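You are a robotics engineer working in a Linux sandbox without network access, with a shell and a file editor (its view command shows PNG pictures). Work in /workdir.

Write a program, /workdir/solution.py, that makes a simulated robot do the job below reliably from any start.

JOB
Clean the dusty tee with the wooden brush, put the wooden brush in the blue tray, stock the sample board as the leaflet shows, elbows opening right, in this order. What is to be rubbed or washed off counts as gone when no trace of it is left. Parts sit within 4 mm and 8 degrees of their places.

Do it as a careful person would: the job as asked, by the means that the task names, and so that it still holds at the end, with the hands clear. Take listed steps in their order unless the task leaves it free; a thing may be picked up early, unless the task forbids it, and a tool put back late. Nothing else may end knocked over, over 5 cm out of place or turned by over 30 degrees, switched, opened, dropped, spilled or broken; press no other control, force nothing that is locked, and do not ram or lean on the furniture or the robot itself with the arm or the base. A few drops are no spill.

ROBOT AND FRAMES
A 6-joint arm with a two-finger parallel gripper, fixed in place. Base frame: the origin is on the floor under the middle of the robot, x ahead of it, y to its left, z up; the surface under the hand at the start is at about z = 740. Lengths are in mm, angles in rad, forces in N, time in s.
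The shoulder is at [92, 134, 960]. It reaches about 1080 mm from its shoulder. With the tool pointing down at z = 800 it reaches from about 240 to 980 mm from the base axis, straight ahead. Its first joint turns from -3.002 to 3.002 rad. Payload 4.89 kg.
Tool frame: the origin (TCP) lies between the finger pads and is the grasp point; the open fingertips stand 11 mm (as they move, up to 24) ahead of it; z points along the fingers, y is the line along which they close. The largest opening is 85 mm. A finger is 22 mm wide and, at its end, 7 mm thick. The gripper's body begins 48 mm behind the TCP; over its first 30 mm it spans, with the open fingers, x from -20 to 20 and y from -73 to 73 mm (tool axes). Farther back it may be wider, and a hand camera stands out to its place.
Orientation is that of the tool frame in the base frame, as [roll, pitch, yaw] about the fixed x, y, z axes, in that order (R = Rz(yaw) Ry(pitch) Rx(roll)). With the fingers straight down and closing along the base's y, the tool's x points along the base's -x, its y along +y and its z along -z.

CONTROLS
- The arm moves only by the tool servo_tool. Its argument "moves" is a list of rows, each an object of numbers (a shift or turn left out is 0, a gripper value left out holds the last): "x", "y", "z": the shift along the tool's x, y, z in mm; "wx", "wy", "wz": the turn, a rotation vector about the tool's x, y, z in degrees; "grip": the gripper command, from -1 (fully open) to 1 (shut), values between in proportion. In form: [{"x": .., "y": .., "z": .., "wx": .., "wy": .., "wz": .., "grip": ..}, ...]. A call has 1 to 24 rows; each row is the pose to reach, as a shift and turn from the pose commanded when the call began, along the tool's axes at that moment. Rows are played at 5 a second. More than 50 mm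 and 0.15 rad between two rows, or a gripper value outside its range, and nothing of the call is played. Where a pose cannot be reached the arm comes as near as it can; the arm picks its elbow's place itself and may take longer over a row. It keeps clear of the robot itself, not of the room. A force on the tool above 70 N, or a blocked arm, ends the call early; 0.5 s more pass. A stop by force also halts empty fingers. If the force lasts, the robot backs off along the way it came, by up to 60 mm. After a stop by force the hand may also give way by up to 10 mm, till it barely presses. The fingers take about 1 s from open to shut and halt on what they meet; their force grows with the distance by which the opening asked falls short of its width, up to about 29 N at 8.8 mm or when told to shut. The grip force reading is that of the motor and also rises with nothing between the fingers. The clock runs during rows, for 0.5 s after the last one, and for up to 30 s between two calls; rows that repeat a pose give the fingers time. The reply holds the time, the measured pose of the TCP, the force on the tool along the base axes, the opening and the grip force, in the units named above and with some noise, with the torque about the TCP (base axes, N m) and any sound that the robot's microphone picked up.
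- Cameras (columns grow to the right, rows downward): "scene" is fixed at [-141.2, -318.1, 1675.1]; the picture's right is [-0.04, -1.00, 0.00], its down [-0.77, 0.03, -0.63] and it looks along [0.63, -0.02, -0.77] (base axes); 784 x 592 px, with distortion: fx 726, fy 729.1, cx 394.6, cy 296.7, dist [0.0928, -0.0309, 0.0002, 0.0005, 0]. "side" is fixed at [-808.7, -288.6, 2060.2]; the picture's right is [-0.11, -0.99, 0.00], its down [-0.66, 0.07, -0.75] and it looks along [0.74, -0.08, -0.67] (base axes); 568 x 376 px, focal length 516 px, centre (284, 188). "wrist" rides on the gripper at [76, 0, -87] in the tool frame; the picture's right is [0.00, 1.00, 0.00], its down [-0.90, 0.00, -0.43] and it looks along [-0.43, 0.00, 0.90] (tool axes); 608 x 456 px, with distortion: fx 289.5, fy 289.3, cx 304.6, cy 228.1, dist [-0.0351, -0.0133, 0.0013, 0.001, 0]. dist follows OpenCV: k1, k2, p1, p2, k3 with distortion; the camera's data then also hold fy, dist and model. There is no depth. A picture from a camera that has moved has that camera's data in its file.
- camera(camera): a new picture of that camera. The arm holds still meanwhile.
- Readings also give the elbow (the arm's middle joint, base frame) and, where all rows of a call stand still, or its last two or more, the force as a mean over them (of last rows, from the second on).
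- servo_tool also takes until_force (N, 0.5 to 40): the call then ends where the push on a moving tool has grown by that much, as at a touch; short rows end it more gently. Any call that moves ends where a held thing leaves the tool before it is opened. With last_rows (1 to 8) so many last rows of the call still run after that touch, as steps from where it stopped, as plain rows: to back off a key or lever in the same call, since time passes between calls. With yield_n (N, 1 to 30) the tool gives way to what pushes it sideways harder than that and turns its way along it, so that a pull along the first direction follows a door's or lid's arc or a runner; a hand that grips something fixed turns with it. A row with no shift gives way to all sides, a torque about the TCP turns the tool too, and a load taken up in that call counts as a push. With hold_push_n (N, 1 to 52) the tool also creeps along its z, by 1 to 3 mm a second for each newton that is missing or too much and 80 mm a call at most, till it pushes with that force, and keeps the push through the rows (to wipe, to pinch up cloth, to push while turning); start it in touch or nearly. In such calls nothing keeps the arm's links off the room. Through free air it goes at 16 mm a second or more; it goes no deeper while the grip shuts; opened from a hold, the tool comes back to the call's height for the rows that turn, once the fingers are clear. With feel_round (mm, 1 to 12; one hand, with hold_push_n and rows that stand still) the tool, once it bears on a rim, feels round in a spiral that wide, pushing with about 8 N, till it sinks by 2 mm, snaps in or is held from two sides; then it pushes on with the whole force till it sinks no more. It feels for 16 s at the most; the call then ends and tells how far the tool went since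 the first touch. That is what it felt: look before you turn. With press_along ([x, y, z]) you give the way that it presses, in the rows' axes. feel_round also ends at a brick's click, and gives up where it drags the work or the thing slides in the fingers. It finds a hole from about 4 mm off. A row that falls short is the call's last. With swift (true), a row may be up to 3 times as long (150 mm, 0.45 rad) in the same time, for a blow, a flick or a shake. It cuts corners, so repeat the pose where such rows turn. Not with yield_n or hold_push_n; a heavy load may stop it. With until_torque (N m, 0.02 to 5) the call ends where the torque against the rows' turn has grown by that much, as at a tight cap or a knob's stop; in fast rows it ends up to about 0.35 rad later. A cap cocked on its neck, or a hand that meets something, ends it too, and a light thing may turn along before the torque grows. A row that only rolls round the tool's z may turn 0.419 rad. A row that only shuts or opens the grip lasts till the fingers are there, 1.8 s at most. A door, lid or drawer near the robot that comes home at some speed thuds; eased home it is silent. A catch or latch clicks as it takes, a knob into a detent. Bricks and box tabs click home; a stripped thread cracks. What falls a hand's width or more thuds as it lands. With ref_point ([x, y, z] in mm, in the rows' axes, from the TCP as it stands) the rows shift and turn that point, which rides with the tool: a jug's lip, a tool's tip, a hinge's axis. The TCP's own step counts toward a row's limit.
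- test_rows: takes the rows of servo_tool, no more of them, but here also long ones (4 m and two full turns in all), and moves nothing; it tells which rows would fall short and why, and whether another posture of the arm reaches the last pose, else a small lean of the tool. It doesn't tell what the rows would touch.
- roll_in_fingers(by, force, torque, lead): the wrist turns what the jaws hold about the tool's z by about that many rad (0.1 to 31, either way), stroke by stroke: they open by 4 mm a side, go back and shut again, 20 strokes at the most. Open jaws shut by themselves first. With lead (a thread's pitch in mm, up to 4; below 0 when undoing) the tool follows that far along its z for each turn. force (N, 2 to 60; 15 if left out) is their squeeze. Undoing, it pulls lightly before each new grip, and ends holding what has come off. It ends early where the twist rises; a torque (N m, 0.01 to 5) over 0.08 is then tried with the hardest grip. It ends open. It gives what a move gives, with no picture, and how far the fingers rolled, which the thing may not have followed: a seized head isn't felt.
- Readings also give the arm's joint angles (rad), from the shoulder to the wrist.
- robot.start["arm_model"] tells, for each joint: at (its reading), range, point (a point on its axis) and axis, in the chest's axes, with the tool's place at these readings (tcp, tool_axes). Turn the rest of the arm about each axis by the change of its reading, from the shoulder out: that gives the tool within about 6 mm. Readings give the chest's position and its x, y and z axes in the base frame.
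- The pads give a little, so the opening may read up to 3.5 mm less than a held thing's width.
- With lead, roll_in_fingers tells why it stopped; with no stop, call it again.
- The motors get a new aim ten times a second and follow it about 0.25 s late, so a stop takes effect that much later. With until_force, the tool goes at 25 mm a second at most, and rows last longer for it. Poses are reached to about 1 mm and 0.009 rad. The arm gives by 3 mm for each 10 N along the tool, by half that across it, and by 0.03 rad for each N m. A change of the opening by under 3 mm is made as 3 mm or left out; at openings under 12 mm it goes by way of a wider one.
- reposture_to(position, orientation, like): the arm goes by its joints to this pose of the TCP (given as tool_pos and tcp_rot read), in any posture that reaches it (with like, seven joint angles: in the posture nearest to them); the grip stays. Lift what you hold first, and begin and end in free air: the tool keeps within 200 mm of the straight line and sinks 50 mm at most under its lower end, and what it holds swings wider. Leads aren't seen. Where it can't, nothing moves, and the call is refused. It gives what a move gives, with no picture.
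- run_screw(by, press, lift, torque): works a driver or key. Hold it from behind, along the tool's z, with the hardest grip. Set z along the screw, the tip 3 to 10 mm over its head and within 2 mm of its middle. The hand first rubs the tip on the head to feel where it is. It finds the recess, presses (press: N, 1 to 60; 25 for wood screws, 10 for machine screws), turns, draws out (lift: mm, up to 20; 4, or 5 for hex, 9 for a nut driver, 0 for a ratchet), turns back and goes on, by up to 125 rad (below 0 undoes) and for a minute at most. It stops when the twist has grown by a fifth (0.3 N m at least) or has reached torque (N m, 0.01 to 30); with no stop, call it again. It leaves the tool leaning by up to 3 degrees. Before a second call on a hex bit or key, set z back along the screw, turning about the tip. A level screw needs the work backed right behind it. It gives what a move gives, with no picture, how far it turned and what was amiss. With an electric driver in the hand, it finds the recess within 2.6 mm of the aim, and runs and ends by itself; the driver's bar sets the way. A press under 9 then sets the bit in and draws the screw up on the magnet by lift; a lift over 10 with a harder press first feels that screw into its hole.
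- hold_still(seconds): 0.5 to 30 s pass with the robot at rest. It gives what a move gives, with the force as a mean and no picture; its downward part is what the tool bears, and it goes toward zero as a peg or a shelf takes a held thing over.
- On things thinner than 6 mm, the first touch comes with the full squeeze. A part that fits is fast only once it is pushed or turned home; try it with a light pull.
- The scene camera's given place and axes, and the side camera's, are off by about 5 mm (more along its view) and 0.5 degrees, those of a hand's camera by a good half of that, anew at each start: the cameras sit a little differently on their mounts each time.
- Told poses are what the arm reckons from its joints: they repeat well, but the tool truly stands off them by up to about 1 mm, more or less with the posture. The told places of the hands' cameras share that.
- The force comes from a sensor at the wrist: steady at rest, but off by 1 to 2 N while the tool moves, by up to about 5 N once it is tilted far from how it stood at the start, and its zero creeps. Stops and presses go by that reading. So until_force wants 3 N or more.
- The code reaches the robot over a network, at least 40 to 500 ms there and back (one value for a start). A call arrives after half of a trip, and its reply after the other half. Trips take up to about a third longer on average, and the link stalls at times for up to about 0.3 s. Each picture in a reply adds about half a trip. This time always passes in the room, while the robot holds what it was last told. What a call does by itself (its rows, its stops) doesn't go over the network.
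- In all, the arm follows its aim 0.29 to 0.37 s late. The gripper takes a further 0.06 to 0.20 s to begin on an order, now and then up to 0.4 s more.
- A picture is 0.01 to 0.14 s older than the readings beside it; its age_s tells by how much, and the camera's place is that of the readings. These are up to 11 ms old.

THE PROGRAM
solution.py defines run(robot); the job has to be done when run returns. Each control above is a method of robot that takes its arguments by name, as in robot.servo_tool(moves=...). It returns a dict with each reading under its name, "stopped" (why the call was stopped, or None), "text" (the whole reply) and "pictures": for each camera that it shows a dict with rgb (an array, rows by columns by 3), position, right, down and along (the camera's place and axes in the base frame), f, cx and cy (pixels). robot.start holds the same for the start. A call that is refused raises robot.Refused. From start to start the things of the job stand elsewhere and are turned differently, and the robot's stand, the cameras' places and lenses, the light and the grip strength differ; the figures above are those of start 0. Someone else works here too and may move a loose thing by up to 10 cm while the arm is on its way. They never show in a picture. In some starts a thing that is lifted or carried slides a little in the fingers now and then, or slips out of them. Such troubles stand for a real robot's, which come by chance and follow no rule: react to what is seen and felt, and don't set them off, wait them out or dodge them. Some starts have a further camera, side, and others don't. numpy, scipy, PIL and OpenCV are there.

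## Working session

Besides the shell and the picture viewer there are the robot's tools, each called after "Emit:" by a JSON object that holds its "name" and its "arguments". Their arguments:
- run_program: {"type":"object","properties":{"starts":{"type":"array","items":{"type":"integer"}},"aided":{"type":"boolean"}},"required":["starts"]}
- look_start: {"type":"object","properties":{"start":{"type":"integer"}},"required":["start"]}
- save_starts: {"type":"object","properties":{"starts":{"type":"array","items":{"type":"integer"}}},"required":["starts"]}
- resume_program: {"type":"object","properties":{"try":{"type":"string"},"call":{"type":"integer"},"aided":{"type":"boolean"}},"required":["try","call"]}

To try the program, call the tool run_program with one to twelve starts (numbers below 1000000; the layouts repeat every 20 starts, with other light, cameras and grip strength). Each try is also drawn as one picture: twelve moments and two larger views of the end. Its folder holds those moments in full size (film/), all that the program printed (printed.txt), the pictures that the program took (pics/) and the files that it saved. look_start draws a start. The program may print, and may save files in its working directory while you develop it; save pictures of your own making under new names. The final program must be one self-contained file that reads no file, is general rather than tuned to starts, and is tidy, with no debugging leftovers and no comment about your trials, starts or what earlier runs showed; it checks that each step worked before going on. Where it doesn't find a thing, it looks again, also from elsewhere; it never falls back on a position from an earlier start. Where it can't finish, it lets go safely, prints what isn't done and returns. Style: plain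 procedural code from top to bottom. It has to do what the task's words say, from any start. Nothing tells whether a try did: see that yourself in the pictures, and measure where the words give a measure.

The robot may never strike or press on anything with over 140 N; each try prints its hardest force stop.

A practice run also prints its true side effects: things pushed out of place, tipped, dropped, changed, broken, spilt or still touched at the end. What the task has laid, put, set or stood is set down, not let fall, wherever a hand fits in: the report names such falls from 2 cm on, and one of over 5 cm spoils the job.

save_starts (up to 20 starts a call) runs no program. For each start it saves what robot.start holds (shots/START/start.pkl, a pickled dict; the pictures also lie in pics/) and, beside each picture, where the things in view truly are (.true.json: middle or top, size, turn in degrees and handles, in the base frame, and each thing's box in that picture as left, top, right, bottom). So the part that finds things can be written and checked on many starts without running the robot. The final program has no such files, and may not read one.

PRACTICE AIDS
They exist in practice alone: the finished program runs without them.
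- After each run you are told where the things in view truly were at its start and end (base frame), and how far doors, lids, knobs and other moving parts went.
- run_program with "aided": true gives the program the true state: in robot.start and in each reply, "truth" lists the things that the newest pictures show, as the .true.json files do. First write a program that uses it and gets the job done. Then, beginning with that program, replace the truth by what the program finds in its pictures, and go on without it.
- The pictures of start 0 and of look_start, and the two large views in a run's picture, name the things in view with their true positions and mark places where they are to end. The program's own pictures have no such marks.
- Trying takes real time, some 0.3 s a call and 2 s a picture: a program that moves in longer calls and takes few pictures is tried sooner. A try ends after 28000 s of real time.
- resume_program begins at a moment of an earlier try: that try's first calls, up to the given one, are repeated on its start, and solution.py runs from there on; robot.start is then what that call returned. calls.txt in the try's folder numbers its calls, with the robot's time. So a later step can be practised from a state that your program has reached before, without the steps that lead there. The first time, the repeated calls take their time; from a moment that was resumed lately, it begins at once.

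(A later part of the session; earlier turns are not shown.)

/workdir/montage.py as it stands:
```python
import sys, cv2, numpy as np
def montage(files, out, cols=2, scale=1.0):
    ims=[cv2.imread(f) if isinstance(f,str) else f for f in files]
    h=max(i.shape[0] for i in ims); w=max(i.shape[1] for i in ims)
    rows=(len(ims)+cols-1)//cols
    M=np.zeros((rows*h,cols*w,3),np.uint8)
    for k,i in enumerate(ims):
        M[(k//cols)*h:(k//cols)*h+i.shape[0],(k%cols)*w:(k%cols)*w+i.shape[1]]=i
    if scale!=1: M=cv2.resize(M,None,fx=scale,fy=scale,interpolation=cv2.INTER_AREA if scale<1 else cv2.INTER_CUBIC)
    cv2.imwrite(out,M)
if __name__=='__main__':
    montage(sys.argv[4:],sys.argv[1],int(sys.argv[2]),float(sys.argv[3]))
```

```bash
cd /workdir && cat src/c_vision.py src/d_clear.py
```

```text
# ---------------------------------------------------------------- pictures

NEUTRAL = ("grey", "plain", "not green", None)


def take_in(picture, on_hand):
    lens = np.array([[picture["f"], 0, picture["cx"]], [0, picture.get("fy", picture["f"]), picture["cy"]], [0, 0, 1]])
    rgb = cv2.undistort(picture["rgb"].astype(np.float32), lens, np.array(picture.get("dist", [0.0] * 5)))
    view = {"lens": lens, "rgb": cv2.GaussianBlur(rgb, (0, 0), 0.7), "on hand": on_hand, "masks": {},
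            "frame": pose(picture["position"], picture["along"], np.array(picture["right"]))}
    view["clear"] = np.zeros(rgb.shape[:2], np.uint8)
    view["clear"][3:-3, 3:-3] = 1
    for box in hand_boxes(hand["width"])[:9] if on_hand else []:
        grown = box + 2 * np.sign(box - box.mean(0))
        paint(view["clear"], project(view, apply(hand["pose"], grown)), 0)
    return view


def camera_of(view):
    return view["frame"] @ hand["camera error"] if view["on hand"] else view["frame"]


def project(view, points):
    camera = camera_of(view)
    rays = (points - camera[:3, 3]) @ camera[:3, :3] @ view["lens"].T
    return rays[..., :2] / np.maximum(rays[..., 2:], 5)


def sample(image, pixels, order=1):
    return map_coordinates(image, [pixels[..., 1], pixels[..., 0]], order=order)


def paint(canvas, pixels, value):
    cv2.fillConvexPoly(canvas, cv2.convexHull(np.round(pixels * 8).astype(np.int32)), value, shift=3)


def mask(view, colour):
    if colour.startswith("not "):
        return 1 - mask(view, colour[4:])
    if colour not in view["masks"]:
        rgb = view["rgb"] / hand["white"] * 200 + 5
        red, blue = np.log(rgb[..., 0] / rgb[..., 1]), np.log(rgb[..., 2] / rgb[..., 1])
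        cool = (red - blue < 0.17) & (blue < 0.3)
        found = {"green": np.maximum(red, blue) < -0.15, "blue": blue - red > 0.6, "light": rgb[..., 1] > 125,
                 "plain": cool & (red + blue > -0.2),
                 "grey": cool & (red + blue > np.where(rgb[..., 1] > 125, -0.2, -0.75)),
                 "yellow": (blue < -0.2) & (red > -0.06) & (red < -0.36 * blue)}[colour]
        view["masks"][colour] = cv2.morphologyEx(found.astype(np.uint8), cv2.MORPH_OPEN, np.ones((3, 3)))
    return view["masks"][colour]


def distance_map(view, colour):
    """How far each pixel lies outside the patches of a colour; inside them it is negative."""
    inside = mask(view, colour)
    away = [cv2.distanceTransform(m, cv2.DIST_L2, cv2.DIST_MASK_PRECISE) for m in (1 - inside, inside)]
    return cv2.GaussianBlur(np.clip(away[0] - away[1] + inside - 0.5, -40, 40), (0, 0), 0.8)


def silhouette(pieces, frame, view):
    canvas = np.zeros_like(view["clear"])
    for piece in pieces:
        paint(canvas, project(view, apply(frame, piece)), 1)
    return canvas


def usable(view, name, colour):
    """The pixels that neither the hand nor a like-coloured other thing takes up."""
    taken = np.zeros_like(view["clear"])
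    for other, frame in world.items():
        for shade, pieces in SHAPES[other].items():
            if other != name and (shade == colour or colour in NEUTRAL and shade in NEUTRAL):
                taken |= silhouette(pieces, frame, view) & (mask(view, "light") if shade == "not green" else 1)
    return view["clear"] & (1 - cv2.dilate(taken, np.ones((5, 5))))


def outline(pieces, frame, view, allowed):
    """The points of some pieces that lie on their joint outline in a view, within the allowed pixels."""
    points = []
    for piece in pieces:
        order = cv2.convexHull(project(view, apply(frame, piece)).astype(np.float32), returnPoints=False).ravel()
        corners = piece[np.r_[order, order[0]]]
        way = np.r_[0, np.cumsum(norm(np.diff(corners, axis=0), axis=1))]
        points.append(np.stack([np.interp(np.arange(1, way[-1], 2.5), way, c) for c in corners.T], -1))
    points = np.vstack(points)
    rim = allowed & (1 - cv2.erode(silhouette(pieces, frame, view), np.ones((3, 3))))
    return points[sample(rim, project(view, apply(frame, points)), 0) > 0]


def fit(name, frame, views, stiffness=(0.02,) * 6, calibrate=False):
    """Fits a thing's outline to the views, and with calibrate the hand camera's place too.

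    The stiffness holds back the shifts along x, y, z and the turns about them. Returns the pose,
    the share of the outline that matches and how much outline was in view.
    """
    layers = [(view, pieces, usable(view, name, colour), distance_map(view, colour), index)
              for index, (colour, pieces) in enumerate(SHAPES[name].items()) if colour for view in views]
    stiffness = np.r_[stiffness, [3.0] * 3, [3.0] * 6 * calibrate]
    state, error = np.zeros(len(stiffness)), hand["camera error"]

    def placed(state):
        if calibrate:
            hand["camera error"] = error @ motion(state[9:12], state[12:] / 400)
        return shifted(motion(state[:3], state[3:6] / 50) @ shifted(frame, -frame[:3, 3]), frame[:3, 3])

    def misfit(state):
        now = placed(state)
        return np.concatenate([sample(distance, project(view, apply(now, points))) - state[6 + index]
                               for (view, _, _, distance, index), points in zip(layers, marks)])

    for scale in (6, 6, 5, 4, 3, 2, 2, 1.5, 1, 1, 0.7, 0.7):
        marks = [outline(pieces, placed(state), view, allowed) for view, pieces, allowed, *_ in layers]
        errors = misfit(state)
        slopes = np.stack([misfit(state + 0.1 * step) - errors for step in np.eye(len(state))], 1) * 10
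        weighted = slopes / (1 + (errors / scale) ** 2)[:, None]
        hold = stiffness * scale ** 2
        hold[6:9] *= scale ** 3
        state -= np.linalg.solve(weighted.T @ slopes + np.diag(hold), weighted.T @ errors + hold * state)
    errors = misfit(state)
    return placed(state), (np.abs(errors) < 1.5).sum() / max(len(errors), 1), len(errors)


def search(name, views, centre, half, cell):
    """Slides and turns a thing's footprint over a level square. Returns the poses that match best."""
    steps = np.arange(-half, half, cell)
    height = RESTING[name][2, 3] + {"tray": 10, "brush": 16}.get(name, 0)
    grid = np.stack(np.meshgrid(steps + centre[0], steps + centre[1], [height]), -1)[:, :, 0]
    layers = []
    for colour, pieces in SHAPES[name].items():
        if colour:
            votes, count = np.zeros((2, *grid.shape[:2]))
            for view in views:
                pixels = project(view, grid).astype(np.float32)
                weight = cv2.remap(usable(view, name, colour), pixels, None, cv2.INTER_NEAREST)
                weight = weight * unit(view["frame"][:3, 3] - grid)[..., 2] ** 6
                votes += weight * cv2.remap(2 * mask(view, colour).astype(np.float32) - 1, pixels, None, cv2.INTER_LINEAR)
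                count += weight
            low = [piece for piece in pieces if piece[:, 2].max() < 60]
            layers.append(((votes / np.maximum(count, 0.04)).astype(np.float32), low))
    size = max(norm(piece, axis=1).max() for _, pieces in layers for piece in pieces)
    middle = int(size / cell) + 5
    turns = [spun(RESTING[name], yaw) for yaw in np.arange(0, 360, min(12, 180 * cell / size))]
    best, best_turn = np.full(grid.shape[:2], -1.0), np.zeros(grid.shape[:2], int)
    for index, turned in enumerate(turns):
        scores = 0
        for votes, pieces in layers:
            inside = np.zeros((2 * middle + 1,) * 2, np.uint8)
            for piece in pieces:
                paint(inside, apply(turned, piece)[:, :2] / cell + middle, 1)
            around = cv2.dilate(inside, np.ones((7, 7))) - inside
            weights = inside / inside.sum() - around / around.sum()
            scores = scores + cv2.filter2D(votes, -1, weights, borderType=cv2.BORDER_CONSTANT)
        best_turn[scores > best], best = index, np.maximum(best, scores)
    found = []
    for _ in range(4):
        peak = np.unravel_index(best.argmax(), best.shape)
        found.append(shifted(turns[best_turn[peak]], grid[peak] * [1, 1, 0] + UP * 16 * (name == "brush")))
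        best[norm(grid - grid[peak], axis=-1) < 35] = -2
    return found


# ---------------------------------------------------------------- keeping clear

@lru_cache(None)
def hand_points(width):
    points = []
    for index, box in enumerate(hand_boxes(width)):
        low, high = box.min(0), box.max(0)
        counts = np.ceil((high - low) / (8 if index < 4 else 16)).astype(int) + 1
        grid = block(*map(np.linspace, low, high, counts))
        points.append(grid[((grid == low) | (grid == high)).any(1)])
    return np.vstack(points)


def peg_foot(name):
    return apply(world["board"], np.r_[PARTS[name][3], 0][None])[0]


def floor_gap(points):
    """How far points stay from the table and the board."""
    local = apply(inv(world["board"]), points)
    off_board = np.maximum((np.abs(local[:, :2]) - BOARD_HALF).max(1), local[:, 2])
    return min(points[:, 2].min() - TABLE, off_board.min())


def gap(points, skip=None, covered=None):
    """How far points stay from the pegs and the things, but for the load, one more thing and a covered peg."""
    gaps, skip = [], ("board", skip, hand["load"] and hand["load"]["name"])
    for name, (_, radius, _, _) in PARTS.items():
        foot = peg_foot(name)
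        if covered is None or norm((covered - foot)[:2]) > 5:
            beside = norm((points - foot)[:, :2], axis=1) - 0.8 * radius
            gaps.append(np.maximum(beside, points[:, 2] - foot[2] - PEG_HEIGHT).min())
    for name, frame in world.items():
        if name not in skip and norm(points[0] - frame[:3, 3]) < (600 if name == "leaflet" else 330):
            local = apply(inv(frame), points)[:, None]
            gaps.append(np.maximum(SOLIDS[name][:, 0] - local, local - SOLIDS[name][:, 1]).max(-1).min())
    return min(gaps)


def clearance(tool, width, skip=None, covered=None):
    """How far the hand and wrist stay from things; minus infinity if the pose is not to be had."""
    points = apply(tool, hand_points(round(width)))
    if not reachable(tool) or floor_gap(points) < 1:
        return -np.inf
    centre, across, fifth = wrist_axes(tool[:3, 3], tool[:3, 2])
    joints = centre + np.array([0 * fifth, fifth * hand["knee"], fifth * hand["knee"] - across * hand["offset"]])
    return min(gap(points, skip, covered), min(gap(joints, skip), floor_gap(joints)) - 70)


def room_for(tool):
    """How far the hand and its load would stay from things."""
    room, load = clearance(tool, hand["width"]), hand["load"]
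    if load:
        points = apply(tool @ inv(load["grasp"]), np.vstack(sum(SHAPES[load["name"]].values(), [])))
        room = min(room, gap(points), floor_gap(points))
    return room


def travel(goal):
    """Goes up, over and down to a pose, on the lowest way that is free for the hand and its load."""
    start = hand["pose"]
    for height in (860, 900, 950, 1010, 1080):
        for pull in (0, 80):
            up, down = [shifted(end, UP * max(0, height - end[2, 3]) - outward(end[:3, 3]) * pull) for end in (start, goal)]
            rise, over, sink = straight(start, up), swing(up, down), straight(down, goal)
            legs = (over, 20), (rise, min(15, room_for(start)) - 4), (sink, min(15, room_for(goal)) - 4)
            if all(room_for(tool) >= room for poses, room in legs for tool in poses):
                if not play(rise + over + sink):
                    raise Trouble("the arm was stopped on its way")
                return
    raise Trouble("no free way for the arm")
```

```bash
cd /workdir && cat src/e_find.py
```

```text
# ---------------------------------------------------------------- finding things

FREE = (0.02,) * 6
LEVEL = (0.02, 0.02, 1e6, 1e6, 1e6, 0.02)
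PIVOT = (1e6, 1e6, 1e6, 1e6, 1e6, 0.02)
SPINS = (0, 30, -30, 60, -60, 90, -90, 135, -135, 180)
LOOSE = ("tray", "brush", "large tee", "large elbow", "dusty tee", "small elbow", "coupler")


def snapshot():
    if hand["load"]:
        world[hand["load"]["name"]] = hand["pose"] @ inv(hand["load"]["grasp"])
    return take_in(hand["robot"].camera(camera="wrist")["pictures"]["wrist"], True)


def look(target, offset, side=None):
    """Takes a picture of a point from about this far off, with the camera on that side of the hand."""
    if hand["width"] < OPEN - 3:
        jaws(OPEN)
    out = outward(target)
    for nearer in range(0, 400, 20):
        for higher in (0, 40, 80):
            eye = target + offset - out * nearer + UP * higher
            tool = pose(eye, target - eye, -out if side is None else side) @ motion(0 * UP, Y * np.radians(10))
            tool = shifted(tool, -tool[:3, :3] @ hand["eye"])
            if clearance(tool, OPEN) > 25:
                travel(tool)
                return snapshot()
    raise Trouble("no place to look from")


def look_closely(name):
    centre = world[name][:3, 3]
    out = outward(centre)
    height = 190 if name in PARTS else 270
    return [look(centre, UP * height + offset) for offset in (np.cross(UP, out) * 85, -out * 90, np.cross(out, UP) * 85)]


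def look_around(spread=1.0):
    """Pictures of the table on both sides of the board and in front of it."""
    places = np.array([[-330, -20, 0], [-330, -190, 0], [-100, -200, 0], [120, -200, 0], [330, -170, 0], [330, -20, 0]])
    return [look(place, UP * 380) for place in apply(world["board"], places * spread)]


def upright(frame, axis):
    """The frame tipped so that this axis of it points straight up or down."""
    now = frame[:3, :3] @ axis
    turn = np.cross(now, UP * np.sign(now[2]))
    tipped = motion(0 * UP, unit(turn + 1e-12) * np.arcsin(min(norm(turn), 1))) @ frame
    tipped[:3, 3] = frame[:3, 3]
    return tipped


def peg_under(name, frame):
    """The foot of the peg that a part stands on, or None."""
    kind, _, arm, _ = PARTS[name]
    for foot in map(peg_foot, PARTS):
        off = frame[:3, 3] - foot - UP * arm
        if norm(off[:2]) < 4.5 and abs(off[2]) < 3.2 and min(angle(frame[:3, :3] @ leg, -UP) for leg in LEGS[kind]) < 12:
            return foot
    return None


def on_peg(name, frame):
    return name in PARTS and peg_under(name, frame) is not None


def seated(name, frame):
    """The pose of a part that stands near this pose, fully down on its peg."""
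    standing = upright(frame, np.eye(3)[np.abs(frame[2, :3]).argmax()])
    standing[:3, 3] = peg_under(name, frame) + UP * PARTS[name][2]
    return standing


def settle(name, frame, views):
    """Fits a thing once more, exactly on the level or the peg that it seems to rest on."""
    if on_peg(name, frame):
        return fit(name, seated(name, frame), views, PIVOT)[0]
    lying = upright(frame, RESTING[name][2, :3])
    for support in (0, BOARD_THICKNESS, BOARD_THICKNESS + PEG_HEIGHT) if name in PARTS else (BOARD_THICKNESS + PEG_HEIGHT,):
        lying[2, 3] = RESTING[name][2, 3] + support
        distance, tilt = apart(lying, frame)
        if distance < 4 and tilt < (12 if name in PARTS else 7):
            return fit(name, lying, views, LEVEL)[0]
    return frame


def recognise(name, guesses, views):
    """Notes the thing at the first guess from which its outline can be fitted."""
    for guess in guesses:
        frame, share, count = fit(name, guess, views, LEVEL if name in ("tray", "leaflet") else FREE)
        if share > (0.7 if name in PARTS else 0.6) and count > 100 and TABLE - 5 < frame[2, 3] < TABLE + 90:
            world[name] = settle(name, frame, views)
            return True
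    return False


def confirm_on_peg(name, views):
    """Notes how a part has turned, if the views show it still seated on its peg."""
    for spin in SPINS:
        frame, share, count = fit(name, spun(seated(name, world[name]), spin), views, PIVOT)
        if share > 0.65 and count > 30 * len(views):
            world[name] = frame
            return True
    return False


def confirm(name, views):
    if name not in world:
        return False
    guesses = [spun(world[name], spin) for spin in (SPINS if name in PARTS else [0])]
    return on_peg(name, world[name]) and confirm_on_peg(name, views) or recognise(name, guesses, views)


def take_stock(views, names):
    """Brings these things up to date, and forgets those that the views do not show."""
    missing = [name for name in names if not confirm(name, views)]
    for name in missing:
        world.pop(name, None)
    for name in missing:
        recognise(name, search(name, views, world["board"][:3, 3], 700, 5 if name == "tray" else 3), views)


def has_gone(name, views):
    frame, share, count = fit(name, world[name], views, LEVEL)
    return count > 100 and (share < 0.4 or apart(frame, world[name])[0] > 12)


def locate(name):
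    """Measures a thing from close by. If it or a neighbour is not where it was, the table is searched again."""
    for attempt, spread in enumerate((1.0, 0.6, 1.35, None)):
        views = look_closely(name) if name in world else []
        others = [other for other in LOOSE if other != name and not (other in world and on_peg(other, world[other]))]
        if confirm(name, views):
            near = [other for other in others if other in world and apart(world[other], world[name])[0] < 160]
            if attempt or not any(has_gone(other, views) for other in near):
                return
        if spread:
            take_stock(views + look_around(spread), others + [name])
    raise Trouble(f"the {name} is not to be found")


def find_board(views):
    """Finds the board in the given views, or else in pictures from a sweep of the arm."""
    for sweep in range(3):
        for guess in search("board", views, 400 * X, 1000, 6)[:2]:
            world["board"] = guess
            views = [look(guess[:3, 3], UP * 400)]
            for better in search("board", views, guess[:3, 3], 300, 4)[:2]:
                world["board"], share, count = fit("board", better, views, LEVEL)
                if share > 0.6 and count > 400:
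                    return
        views = [look(level(bearing) * (550 + 150 * sweep) + UP * TABLE, UP * 450) for bearing in range(-90, 91, 30)]
    raise Trouble("the board is not to be found")


def balance_colours(views):
    """Takes the board's labels and pegs for white."""
    colours = np.vstack([view["rgb"][silhouette(SHAPES["board"]["not green"], world["board"], view) & view["clear"] > 0]
                         for view in views])
    colours = colours[(colours.max(1) > 110) & (colours.max(1) < 245)]
    hand["white"] = np.median(colours / colours[:, 1:2], 0) * np.percentile(colours[:, 1], 70)
    for view in views:
        view["masks"].clear()


def find_leaflet(views):
    board = world["board"]
    for spread in (0.6, 1.35, None):
        guesses = search("leaflet", views, board[:3, 3] + board[:3, 1] * 170, 260, 3)
        if recognise("leaflet", [guess if guess[:3, 1] @ board[:3, 1] > 0 else spun(guess, 180) for guess in guesses], views):
            return
        if spread:
            views = views + look_around(spread)
    raise Trouble("the leaflet is not to be found")


def survey(start):
    """Finds everything, and measures how the hand camera really sits."""
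    find_board([take_in(picture, name == "wrist") for name, picture in start["pictures"].items()])
    views = look_around()
    world["board"] = fit("board", world["board"], views, LEVEL)[0]
    balance_colours(views)
    find_leaflet(views)
    right, back, _, centre = world["board"][:3].T
    for offset, side in ((-back * 30, -back), (right * 110 - back * 40, right), (-right * 110 - back * 40, -right),
                         (-back * 130, -back)):
        views.append(look(centre, UP * 230 + offset, side))
    world["board"] = fit("board", world["board"], views, LEVEL, calibrate=True)[0]
    balance_colours(views)
    take_stock(views, LOOSE)
    hand["table"] = np.array([frame[:3, 3] for frame in world.values()])
```

```bash
cd /workdir && cat src/f_handle.py
```

```text
# ---------------------------------------------------------------- picking up and putting down

SLACK = 13.0    # how much wider than a thing the jaws open
RUN_UP = 55.0   # how far behind a grasp the hand sets out
LIFT = 35.0     # how far a thing goes straight up and down
ANY_HEADING = range(0, 360, 15)


def both_ways(cost, tip, along, side, width):
    """A grasp with the fingertips at a point, once with the camera on either side."""
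    return [(cost, pose(tip - along * fingertip(width), along, way * side), width) for way in (1, -1)]


@lru_cache(None)
def grasps(name):
    """The ways to hold a thing: a cost, the tool's pose in the thing's frame and the width between the pads."""
    found = []
    if name == "brush":
        for cost, x, width in ((0, -12, 17), (3, -30, 18), (4, -50, 19), (5, 37, 40)):
            for pitch, roll, depth in block((0, -20, 20, -35, 35), (0, -15, 15, -30, 30) if x < 0 else [0], (4, 7)):
                turn = Rotation.from_euler("yx", [pitch, roll], degrees=True)
                tip = X * x + turn.apply(-UP) * (depth - 6 * abs(np.sin(np.radians(pitch))))
                found += both_ways(cost + abs(roll) / 10 + (7 - depth) / 2, tip, turn.apply(-UP), turn.apply(X), width)
        return found
    kind, radius, _, _ = PARTS[name]
    for leg in LEGS[kind]:  # across a leg, leaning along it and clear of the leg next to it
        for normal in (Y, -Y):
            for lean in np.radians((-45, -35, -20, 0, 20, 30, 35, 40, 45)):
                sin, cos = np.sin(lean), np.cos(lean)
                depth = 2 if lean > 0.5 else min(8, radius - 2.5 - 11 * abs(sin))
                out = (radius + 13 + depth * sin) / cos if lean > 0 else radius + 2 + 11 * cos
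                tip = leg * (4 * sin if kind == "coupler" else out) - normal * depth
                found += both_ways(1, tip, leg * sin - normal * cos, leg * cos + normal * sin, 2 * radius)
    middle = (X - UP) * 0.3 * radius * (kind == "elbow")
    for turn in np.radians(np.arange(0, 360, 22.5)):  # on the flat sides
        along = X * np.sin(turn) - UP * np.cos(turn)
        found += both_ways(0, middle + along * 10, along, np.cross(Y, along), 2 * radius)
    return found


def awkwardness(name, tool, width, frame):
    """The cost of what lies close by, where the hand takes or leaves a thing at this frame."""
    room = np.inf
    for place, opening in ((tool, width), (tool, width + SLACK), (backed(tool, 25), width + SLACK),
                           (backed(tool, RUN_UP), OPEN), (shifted(tool, UP * LIFT), width)):
        room = min(room, clearance(place, opening, name, frame[:3, 3]))
        if room < -2:
            return np.inf
    return max(0, 7 - room) ** 2 / 2


def tilt_cost(tool):
    return (angle(tool[:3, 2], -UP) / 25) ** 2


def plan_put(name, grasp, width, goals, limit=np.inf):
    """The best of the goals for a thing in this grasp: the cost, the goal and the tool's pose."""
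    options, best = [], None
    for goal, tool in zip(goals, goals @ grasp):
        if reachable(tool):
            rise = max(0, 1.5 - floor_gap(apply(tool, hand_points(round(width)))))
            if rise < 8:
                options.append((tilt_cost(tool) + rise / 2 + abs(roll_of(tool)) / 3, goal, shifted(tool, UP * rise)))
    for cost, goal, tool in sorted(options, key=lambda option: option[0]):
        if cost < limit:
            cost += awkwardness(name, tool, width, goal)
            if cost < limit:
                limit, best = cost, (cost, goal, tool)
    return best


def plan(name, frame, goals, failed=(), limit=45):
    """The best grasp and its width for bringing a thing from a frame to one of the goals, or None."""
    options, best = [], None
    for cost, grasp, width in grasps(name):
        tool = frame @ grasp
        if reachable(tool):
            cost += 8 * sum(norm(apart(tool, other)) < 15 for other in failed)
            options.append((cost + tilt_cost(tool) + abs(roll_of(tool)) / 3, grasp, width))
    for cost, grasp, width in sorted(options, key=lambda option: option[0]):
        if cost < limit:
            cost += awkwardness(name, frame @ grasp, width, frame)
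            put = cost < limit and plan_put(name, grasp, width, goals, limit - cost)
            if put:
                limit, best = cost + put[0], (grasp, width)
    return best


def pick(name, grasp, width):
    tool = world[name] @ grasp
    travel(backed(tool, RUN_UP))
    frame, share, _ = fit(name, world[name], [snapshot()], LEVEL)
    distance, turn = apart(frame, world[name])
    if share < 0.4 or distance > 6 or turn > 15:
        raise Trouble(f"the {name} has moved")
    jaws(width + SLACK)
    if feel(tool, 3, 5) > 3.5:
        raise Trouble(f"the fingers met something beside the {name}")
    if not width - 6 < jaws(0) < width + 4:
        raise Trouble(f"the {name} is not properly in the jaws")
    hand["load"] = {"name": name, "grasp": inv(world[name]) @ hand["pose"], "width": hand["width"]}


def release():
    name, grasp, width = hand["load"].values()
    world[name], hand["load"] = hand["pose"] @ inv(grasp), None
    jaws(width + SLACK + 2)
    move(backed(hand["pose"], RUN_UP), step=15)


def slide_on(tool):
    """Lowers a part over a peg, and feels for the peg if the socket's rim lands on it."""
    move(shifted(tool, UP * (PEG_HEIGHT + 4)))
    left = feel(tool, 1.5, 5)
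    if left > 6:
        down = (-UP @ hand["pose"][:3, :3]).tolist()
        note(hand["robot"].servo_tool(moves=[{}] * 3, hold_push_n=8, feel_round=6, press_along=down))
        left = hand["pose"][2, 3] - tool[2, 3]
    if left > 6:
        raise Trouble("the part does not go on its peg")


def turn_on_peg(tool):
    """Turns the held part about the peg that it stands on, and presses it home."""
    inside = inv(hand["load"]["grasp"])[:3, 3]
    pivot = apply(hand["pose"], inside[None])[0]
    if not play([shifted(step, pivot - apply(step, inside[None])[0]) for step in swing(hand["pose"], tool)], until_force=15):
        raise Trouble("the part does not turn on its peg")
    feel(shifted(hand["pose"], -UP * 5), 1, 3)


def put(goals):
    """Brings the held thing to the handiest of some goals and lets go of it."""
    name, grasp, width = hand["load"].values()
    best = plan_put(name, grasp, width, goals)
    if not best:
        raise Trouble(f"no way to put the {name} down")
    _, goal, tool = best
    now = hand["pose"] @ inv(grasp)
    if on_peg(name, goal) and apart(now, goal)[0] < 4 and max(tilt_cost(tool), tilt_cost(hand["pose"])) < 0.05:
        turn_on_peg(tool)
    else:
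        lift()
        travel(shifted(tool, UP * LIFT))
        snapshot()
        if on_peg(name, goal):
            slide_on(tool)
        elif feel(shifted(tool, -UP * 2), 2, 3) > 12:
            raise Trouble(f"something is in the way of the {name}")
    release()


def lift():
    height = max(0, min(LIFT, TABLE + 140 - hand["pose"][2, 3]))
    move(shifted(hand["pose"], UP * height), step=12)


def free_spots(name):
    """Poses for laying a thing down where the table is known to be and has the most room."""
    corners = cv2.convexHull(hand["table"][:, :2].astype(np.float32))
    low, high = corners.min(0)[0], corners.max(0)[0]
    spots = [spot for spot in block(np.arange(low[0], high[0], 15), np.arange(low[1], high[1], 15), [TABLE + 10])
             if cv2.pointPolygonTest(corners, tuple(spot[:2]), False) >= 0 and norm(spot[:2]) < 830]
    beside_board = lambda spot: (np.abs(apply(inv(world["board"]), spot[None])[0, :2]) - BOARD_HALF).max()
    spot = max(spots, key=lambda spot: min(gap(spot[None], name), beside_board(spot))) * [1, 1, 0]
    flips = [np.eye(4)] + [motion(0 * UP, UP * np.pi)] * (name in PARTS)
    return np.array([shifted(spun(RESTING[name], yaw), spot) @ flip for yaw in range(0, 360, 30) for flip in flips])


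def let_go():
    """After trouble: lays down what is held, opens the jaws and backs away."""
    load = hand["load"]
    if load and hand["width"] > 4:
        load["width"] = hand["width"]
        try:
            return put(free_spots(load["name"]))
        except Trouble:
            if hand["load"]:
                load["width"] = 0
                feel(shifted(hand["pose"], UP * (TABLE - hand["pose"][2, 3])), 3, 4)
    hand["load"] = None
    jaws(hand["width"] + SLACK + 2)
    if hand["pose"][2, 3] < TABLE + 130:
        play(straight(hand["pose"], backed(hand["pose"], RUN_UP), 15))


def among(name, goals, distance, degrees):
    return any(off < distance and turn < degrees for off, turn in (apart(world[name], goal) for goal in goals))


def bring(name, goals, arrived, halfway=()):
    """Moves a thing until it has arrived. goals() gives the poses that will do.

    If none can be had with one grasp, the thing goes by a halfway pose or by a free spot on the table.
    """
    failed, trouble = [], None
    for _ in range(12):
        locate(name)
        if arrived():
            return
        frame, targets = world[name], goals()
        way = plan(name, frame, targets, failed, 25)
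        if not way and len(halfway) and not among(name, halfway, 4, 12):
            targets = halfway
            way = plan(name, frame, targets, failed)
        if not way:
            targets = goals()
            way = plan(name, frame, targets, failed, 70)
        if not way:
            onward = halfway if len(halfway) else targets
            targets = np.array([spot for spot in free_spots(name) if plan(name, spot, onward, limit=25)]).reshape(-1, 4, 4)
            way = plan(name, frame, targets, failed, 120)
        if not way:
            raise Trouble(f"no way to take hold of the {name}")
        try:
            pick(name, *way)
            put(targets)
        except Trouble as error:
            trouble = error
            failed.append(frame @ way[0])
            let_go()
    raise Trouble(f"the {name} does not get to its place ({trouble})")


def standing(name, peg, leg, headings):
    """A part's poses on a peg with this leg down, in each of its two like ways, at these headings from the board's."""
    kind, _, arm, _ = PARTS[name]
    frame = pose(peg_foot(peg) + UP * arm, UP, world["board"][:3, 0]) @ inv(pose(0 * UP, -leg, X if leg[2] else -UP))
    return np.array([spun(frame, turn) @ twin for turn in headings for twin in (np.eye(4), TWINS[kind])]).reshape(-1, 4, 4)


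def stand(name, peg, leg, headings, tolerance):
    goals = standing(name, peg, leg, headings)
    bring(name, lambda: goals, lambda: among(name, goals, 1, tolerance), standing(name, peg, leg, ANY_HEADING))
```

```bash
cd /workdir && cat src/g_clean.py src/h_run.py tail.py
```

```text
# ---------------------------------------------------------------- brushing

TEE, HOLDER = "dusty tee", "small elbow"    # the tee is brushed on the peg of the part that is stocked last
BRUSH_TIP = 99.0
FERRULE_WIDTH = 40.0
FERRULE_GRASP = pose(X * 24.6 + UP * 8.3, X - UP, X + UP)


def parking_places():
    """Poses of the brush across two free pegs from which it can be taken by the ferrule."""
    places = []
    feet = [peg_foot(name) for name in PARTS if name != HOLDER]
    for head in feet:
        for tail in feet:
            if 80 < norm(head - tail) < 120:
                place = pose(head - unit(head - tail) * 37 + UP * (PEG_HEIGHT + 6), UP, head - tail)
                points = apply(place, np.vstack(sum(SHAPES["brush"].values(), [])))
                aloof = norm((points - peg_foot(HOLDER))[:, :2], axis=1).min()
                cost = awkwardness("brush", place @ FERRULE_GRASP, FERRULE_WIDTH, place) + max(0, 130 - aloof) / 10
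                if cost < 30 and gap(points + UP * 8, "brush") > 4:
                    places.append((cost + abs(roll_of(place @ FERRULE_GRASP)), place))
    return np.array([place for _, place in sorted(places, key=lambda entry: entry[0])[:2]]).reshape(-1, 4, 4)


def parked():
    frame = world["brush"]
    return (abs(frame[2, 3] - TABLE - BOARD_THICKNESS - PEG_HEIGHT - 6) < 1 and angle(frame[:3, 2] * frame[2, 2], UP) < 1
            and awkwardness("brush", upward(frame) @ FERRULE_GRASP, FERRULE_WIDTH, frame) < 30
            and norm((frame[:3, 3] - peg_foot(HOLDER))[:2]) > 90)


def upward(frame):
    """The brush is alike on both faces: its frame with z on the upper one."""
    return pose(frame[:3, 3], frame[:3, 2] * frame[2, 2], frame[:3, 0])


def brushing(tip, toward, lean):
    """The tool's pose with the brush's tip at a point, and the brush leaning down from a level direction."""
    cos, sin = np.cos(np.radians(lean)), np.sin(np.radians(lean))
    along = toward * cos - UP * sin
    return pose(tip - along * BRUSH_TIP, UP * cos + toward * sin, along) @ FERRULE_GRASP


def in_socket(tee, leg, depth, drop, lean, aside=0):
    """The brush's tip so deep in a socket, so far below its axis and so far aside."""
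    axis = tee[:3, :3] @ leg
    return brushing(tee[:3, 3] + axis * (PARTS[TEE][2] - depth) - UP * drop + np.cross(UP, axis) * aside, -axis, lean)


def on_side(tee, side, height, off, aside=0):
    """The brush hanging down one flat side of the tee, its tip so high above and so far off the middle."""
    away = tee[:3, :3] @ side
    return brushing(tee[:3, 3] + UP * height + away * off + tee[:3, 0] * aside, -away, 75)


def lookout(way):
    """A pose from which the camera sees a socket or a side of the tee, past the brush."""
    tee = world[TEE]
    out = tee[:3, :3] @ way
    for elevation, turn, _ in block((45, 55, 65, 75), (0, 20, -20, 40, -40), [0]):
        sight = -level(heading(out) + turn) * np.cos(np.radians(elevation)) - UP * np.sin(np.radians(elevation))
        tool = pose(tee[:3, 3] + out * (10 if way[1] else PARTS[TEE][2]) - sight * 205, sight, UP)
        tool = shifted(tool, -tool[:3, :3] @ hand["eye"])
        if min(room_for(shifted(tool, UP * rise)) for rise in (0, 60)) > 15:
            return tool
    raise Trouble("no place to look at the tee from")


def brushing_room(tee, ways):
    tools = []
    for way in ways:
        tools += ([on_side(tee, way, 30, 45), on_side(tee, way, -25, 5)] if way[1] else
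                  [in_socket(tee, way, -25, -10, 40), in_socket(tee, way, 26, 15, 30)])
    return min(clearance(tool, FERRULE_WIDTH, "brush") - 40 * (abs(roll_of(tool)) > 2.7) for tool in tools)


def inspect(spot):
    travel(spot)
    view = snapshot()
    if not confirm_on_peg(TEE, [view]):
        raise Trouble("the tee is not on its peg")
    return view


def brush_socket(leg, attempt):
    """Eases the bristles into a socket, bears them on its wall and works them to and fro."""
    aside, entry = (4.5, -4.5, 3, -3)[attempt % 4], (0, 3, -3)[attempt // 2 % 3]
    tool = lambda depth, drop, lean=30: in_socket(world[TEE], leg, depth, drop, lean, aside)
    travel(tool(-25, -10, 40))
    move(tool(-8, entry, 40), step=20)
    strokes = 0
    if feel(tool(12, entry, 40), 1.6, 3) < 4:
        move(tool(12, 15), step=4)
        deepest = 24 - feel(tool(26, 15), 1.6, 3)
        while strokes < 8 and deepest > 17:
            if play([tool(depth, 15) for depth in (deepest - 16, deepest) * 2], until_force=6):
                strokes += 2
            else:
                deepest -= 1.5
        snapshot()
        move(tool(8, 1), step=15)
    move(tool(-14, 1), tool(-25, -10), step=15)
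    return strokes >= 8


def brush_side(side, attempt):
    """Strokes one flat side of the tee up and down."""
    tool = lambda height, off, aside=0: on_side(world[TEE], side, height, off, aside)
    travel(tool(30, 45))
    move(tool(-25, 30), step=20)
    move(tool(-25, 5.5), step=5)
    if not play([tool(height, 5.5, (0, 7, -7)[attempt % 3]) for height in (-12.5, 0, -12.5, -25) * 6]):
        raise Trouble("the brush caught on the tee")
    move(tool(-25, 30), tool(30, 45), step=20)
    return True


def dust_off(way):
    spot = lookout(way)
    inspect(spot)
    done = 0
    for attempt in range(12):
        done += (brush_side if way[1] else brush_socket)(way, attempt)
        inspect(spot)
        if done >= (5 if way[1] else 3):
            return
    raise Trouble("the bristles do not get into a socket")


def brush_tee(down, ways):
    """Stands the tee on this leg, brushes the sockets and sides that face these ways and lays the brush back."""
    for _ in range(6):
        bring("brush", parking_places, parked)
        rooms = {turn: min(brushing_room(standing(TEE, HOLDER, down, [turn + off])[0], ways) for off in (-8, 8))
                 for turn in ANY_HEADING}
        stand(TEE, HOLDER, down, [turn for turn in rooms if rooms[turn] >= min(15, max(rooms.values()))], 8)
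        place = world["brush"] = upward(world["brush"])
        try:
            pick("brush", FERRULE_GRASP, FERRULE_WIDTH)
            lift()
            while ways:
                dust_off(ways[0])
                ways = ways[1:]
            return put(place[None])
        except Trouble as error:
            trouble = error
            let_go()
            if not ways:
                return
    raise trouble


def clean_tee():
    brush_tee(X, [-UP])
    brush_tee(-UP, [Y, -Y, X, -X])


# ---------------------------------------------------------------- the job

def tray_places():
    return np.array([spun(world["tray"] @ pose([along, 0, 12]), turn) for along in (0, -12, 12) for turn in (0, 180)])


def in_tray():
    points = apply(inv(world["tray"]) @ world["brush"], np.vstack(sum(SHAPES["brush"].values(), [])))
    return (np.abs(points[:, :2]).max(0) < [130, 50]).all() and world["brush"][2, 3] < TABLE + 15


def stow_brush():
    locate("tray")
    bring("brush", tray_places, in_tray)


def make_room():
    """Turns the tee side-on to the peg behind it, out of the hand's way."""
    behind = np.subtract(PARTS["large elbow"][3], PARTS[HOLDER][3])
    stand(TEE, HOLDER, -UP, [heading(behind) - 90], 6)


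def stock(name):
    if name == "coupler":
        stand(name, name, -UP, ANY_HEADING, 12)
    else:
        stand(name, name, -UP, [0], 4)


def run(robot):
    hand.update({"robot": robot, "load": None, "white": np.full(3, 200.0), "camera error": np.eye(4)})
    note(robot.start)
    measure_arm(robot.start)
    hand["eye"] = apply(inv(hand["pose"]), np.array([robot.start["pictures"]["wrist"]["position"]]))[0]
    survey(robot.start)
    clean_tee()
    stow_brush()
    make_room()
    for name in PARTS:
        stock(name)


# ---- dev tail
import traceback as _tb, time as _time, pickle as _pk
_L = open("log.txt", "w")
_T = {"t": 0, "calls": 0, "pics": 0, "F": None}
def _say(*a):
    _L.write(f"[{_T['t']:.0f} c{_T['calls']} p{_T['pics']}] " + " ".join(str(x) for x in a) + "\n"); _L.flush()
def _f(F):
    k = 0 if abs(F[2,0]) < .7 else 2
    return f"{F[:3,3].round(1).tolist()} {'xyz'[k]}{heading(F[:3,k]):.1f} up{F[2,:3].round(2).tolist()}"
_STATES, _SNAPS = {}, []
def _state():
    import copy
    return copy.deepcopy((dict(world), {k: v for k, v in hand.items() if k != "robot"}))
_note = note
def note(reply):
    _T["t"] = reply.get("t", 0); _T["F"] = reply.get("ft_force")
    if reply.get("stopped"): _say("  stopped:", reply["stopped"].replace("the force on the tool changed by as much as was asked; the commanded pose now lies on the row's line, as far along as the tool got", "touch"), np.round(reply["ft_force"], 1).tolist(), "w", reply["grip_width"])
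    return _note(reply)
class _Proxy:
    def __init__(s, r): s._r = r; s.start = r.start; s.Refused = r.Refused
    def __getattr__(s, k):
        fn = getattr(s._r, k)
        def call(**kw):
            _STATES[_T["calls"]] = _state()
            _T["calls"] += 1; _T["pics"] += k == "camera"
            r = fn(**kw)
            if k == "camera":
                import sys
                fr, tags = sys._getframe(1), []
                while fr: tags.append(fr.f_code.co_name); fr = fr.f_back
                _SNAPS.append({"state": _state(), "tags": [t for t in tags if t != "w"], "truth": r.get("truth"), "call": _T["calls"], "t": r.get("t"), "way": _T.get("way")})
            return r
        return call
def _wrap(name, before=None, after=None):
    fn = globals()[name]
    def w(*a, **k):
        if before: _say(name, before(*a, **k))
        try: r = fn(*a, **k)
        except Trouble as e:
            if not getattr(e, "said", 0): _say("TROUBLE in", name, e); e.said = 1; print("TROUBLE", round(_T["t"]), name, e)
            raise
        if after: _say(name, "->", after(r, *a, **k))
        return r
    globals()[name] = w
_wrap("survey", None, lambda r, s: "; ".join(f"{n} {_f(F)}" for n, F in world.items()))
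_wrap("locate", None, lambda r, n, *a: f"{n} {_f(world[n])}")
_wrap("take_stock", lambda *a: "", lambda r, *a: list(world))
_wrap("pick", lambda n, g, w: f"{n} tilt {angle((world[n]@g)[:3,2],-UP):.0f} w {w}", lambda r, *a: f"w {hand['width']}")
_wrap("put", lambda *g: "", lambda r, *g: "")
_wrap("slide_on", None, lambda r, t: f"off {(hand['pose'][:3,3]-t[:3,3]).round(1)} w {hand['width']}")
_wrap("let_go", lambda: "")
_wrap("brush_socket", None, lambda r, *a: f"{r} {a} w {hand['width']}")
_wrap("brush_side", None, lambda r, *a: f"{r} {a} w {hand['width']}")
_wrap("feel", None, lambda r, g, s, f: f"left {r:.1f} F {np.round(_T['F'],1).tolist()}")
_wrap("dust_off", lambda w: _T.update(way=w) or w); _wrap("inspect", None, lambda r, *a: _f(world[TEE]))
_wrap("travel"); _wrap("bring")
_run = run
def run(robot):
    t0 = _time.time()
    try: _run(_Proxy(robot))
    except Exception: print(_tb.format_exc()[-150:]); _say(_tb.format_exc())
    print("end t", round(_T["t"]), "calls", _T["calls"], "pics", _T["pics"], "real", round(_time.time() - t0))
    _pk.dump(dict(world), open("world.pkl", "wb")); _pk.dump(_STATES, open("states.pkl", "wb")); _pk.dump(_SNAPS, open("snaps.pkl", "wb"))
```

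```bash
cd /workdir && cat dev.py mkres.py t11.py && ls runs | tail -30
```

```text
import glob, json, time, sys
import numpy as np, cv2
from geo import load, start
from montage import montage
src=''.join(open(f).read() for f in sorted(glob.glob('/workdir/src/*.py')))
exec(compile(src,'built','exec'))
open('/workdir/v/built.py','w').write(src)
def folder(s): return glob.glob(f'/workdir/runs/0[34][90]_start{s}')[0]
MOUNTS={}
def views_of(s,idx):
    fs=sorted(glob.glob(folder(s)+'/pics/*wrist.png'))[1:]
    if s not in MOUNTS:
        st=start(s); note(st); p=st['pictures']['wrist']; MOUNTS[s]=np.linalg.inv(hand['pose'])@pose(p['position'],p['along'],np.array(p['right']))
    out=[]
    for i in idx:
        if i>=len(fs): continue
        p=load(fs[i]); hand['pose']=pose(p['position'],p['along'],np.array(p['right']))@np.linalg.inv(MOUNTS[s]); hand['width']=85.
        out.append(take_in(p,True))
    return out
def truth_of(s): return json.load(open(folder(s)+'/seen.json'))
hand.update({'camera error':np.eye(4),'white':np.full(3,200.)})
def draw(views,things=None,out='v/a.png',cols=4,scale=.8):
    ims=[]
    for v in views:
        im=np.clip(v['rgb'][:,:,::-1],0,255).astype(np.uint8).copy()
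        for n,F in (things or world).items():
            for c,p in SHAPES[n].items():
                for q in project(v,apply(F,outline(p,F,v,np.ones_like(v['clear'])))): cv2.circle(im,(int(round(q[0])),int(round(q[1]))),0,(0,0,255),-1)
        ims.append(im)
    if out: montage(ims,out,cols,scale)
    return ims
def start_views(s):
    st=start(s); note(st); return [take_in(p,k=='wrist') for k,p in st['pictures'].items()]
def true_part(name,T):
    t=T[{'large tee':'large sample tee','large elbow':'large sample elbow','dusty tee':'dusty tee','coupler':'small sample coupler','small elbow':'small sample elbow'}[name]]
    return np.array(t['centre']),t['yaw']
def bbox_centre(name,F):
    P=np.vstack([q for p in SHAPES[name].values() for q in p]); return apply(F,(P.min(0)+P.max(0))[None]/2)[0]
import pickle
def run_views(run,idx,s=None):
    """views of an old run without snaps.pkl"""
    s=int(run.split('start')[1]); W=pickle.load(open('v/worlds.pkl','rb'))[s]; hand['camera error'],hand['white']=W[1],W[2]; hand['load']=None
    fs=sorted(glob.glob(f'runs/{run}/pics/*wrist.png'))[1:]
    st=start(s); note(st); measure_arm(st); p=st['pictures']['wrist']; M=np.linalg.inv(hand['pose'])@pose(p['position'],p['along'],np.array(p['right']))
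    out=[]
    for i in idx:
        p=load(fs[i]); hand['pose']=pose(p['position'],p['along'],np.array(p['right']))@np.linalg.inv(M); hand['width']=85.
        out.append(take_in(p,True))
    return out
_SN={}
def snaps(run):
    if run not in _SN: _SN[run]=pickle.load(open(f'/workdir/runs/{run}/snaps.pkl','rb')),sorted(glob.glob(f'/workdir/runs/{run}/pics/*wrist.png'))
    return _SN[run][0]
def replay(run,i):
    """view i of a run, with world and hand as they stood"""
    S=snaps(run); fs=_SN[run][1][-len(S):]; w,h=S[i]['state']; world.clear(); world.update(w); hand.update(h)
    return take_in(load(fs[i]),True)
def tagged(run,tag): return [i for i,s in enumerate(snaps(run)) if tag in s['tags'][:3]]
import sys,pickle,base64,glob,zlib
# mkres.py run expfile : builds solution.py = src + state of that run + experiment
from dev import *
run_,exp=sys.argv[1:3]
s=int(run_.split('start')[1])
if glob.glob(f'runs/{run_}/states.pkl'):
    S=pickle.load(open(f'runs/{run_}/states.pkl','rb')); w,h=S[int(sys.argv[3])]
else:
    W=pickle.load(open('v/worlds.pkl','rb'))[s]; st=start(s); note(st); measure_arm(st)
    hand.update({'camera error':W[1],'white':W[2],'load':None,'eye':np.array([76.,0,-87])}); h=dict(hand)
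    w=dict(W[0]); w['board']=pickle.load(open(f'runs/{run_}/world.pkl','rb'))['board']; h['table']=np.array([f[:3,3] for f in w.values()])
blob=base64.b64encode(zlib.compress(pickle.dumps((w,h))))
tail=open('tail.py').read()
pre=f'''
import pickle as _p, base64 as _b, zlib as _z
def restore(robot):
    w,h=_p.loads(_z.decompress(_b.b64decode({blob!r}))); world.update(w); hand.update(h); hand["robot"]=robot; note(robot.start)
'''
open('solution.py','w').write(src+pre+open(exp).read()+tail)
from dev import *
def patches(way):
    radius, arm = PARTS[TEE][1:3]
    def wall(leg, toward, r, outs, turns):
        return np.array([leg*out + Rotation.from_rotvec(leg*np.radians(t)).apply(toward)*r for out in outs for t in turns])
    F=world[TEE]; up=UP@F[:3,:3]
    if way[1]:
        return [wall(leg, unit(way+up*0.5*abs(leg[0])), radius, range(20,35,2), range(-35,36,5)) for leg in LEGS['tee']]
    return [wall(way,-up,0.79*radius,arm-np.arange(2,10),range(-50,51,5))]
for run in sys.argv[1:]:
    line=run[-7:]; last=None; n=0
    for i in tagged(run,'inspect')[:13]:
        v=replay(run,i); way=snaps(run)[i]['way']; world[TEE]=fit(TEE,world[TEE],[v],PIVOT)[0]
        c=np.array([[np.median(sample(v['rgb'][...,k],project(v,apply(world[TEE],P)))) for k in (0,2)] for P in patches(way)])
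        if last is None or (last!=way).any(): ref=c; line+=f"\n   {way.astype(int)} R{c[:,0].round()}"
        else: line+=' '+'/'.join(f"{100*a:.0f}" for a in c[:,0]/ref[:,0])+'('+'/'.join(f"{100*a:.0f}" for a in c[:,1]/c[:,0]/ref[:,1]*ref[:,0]-1)+')'
        last=way
    print(line)
039_start6
039_start7
039_start8
039_start9
040_start10
040_start11
040_start12
040_start13
040_start14
040_start15
040_start16
040_start17
040_start18
040_start19
041_start0
041_start1
041_start2
041_start3
042_start1
043_start2
044_start10
044_start11
044_start12
044_start13
044_start4
044_start5
044_start6
044_start7
044_start8
044_start9
```

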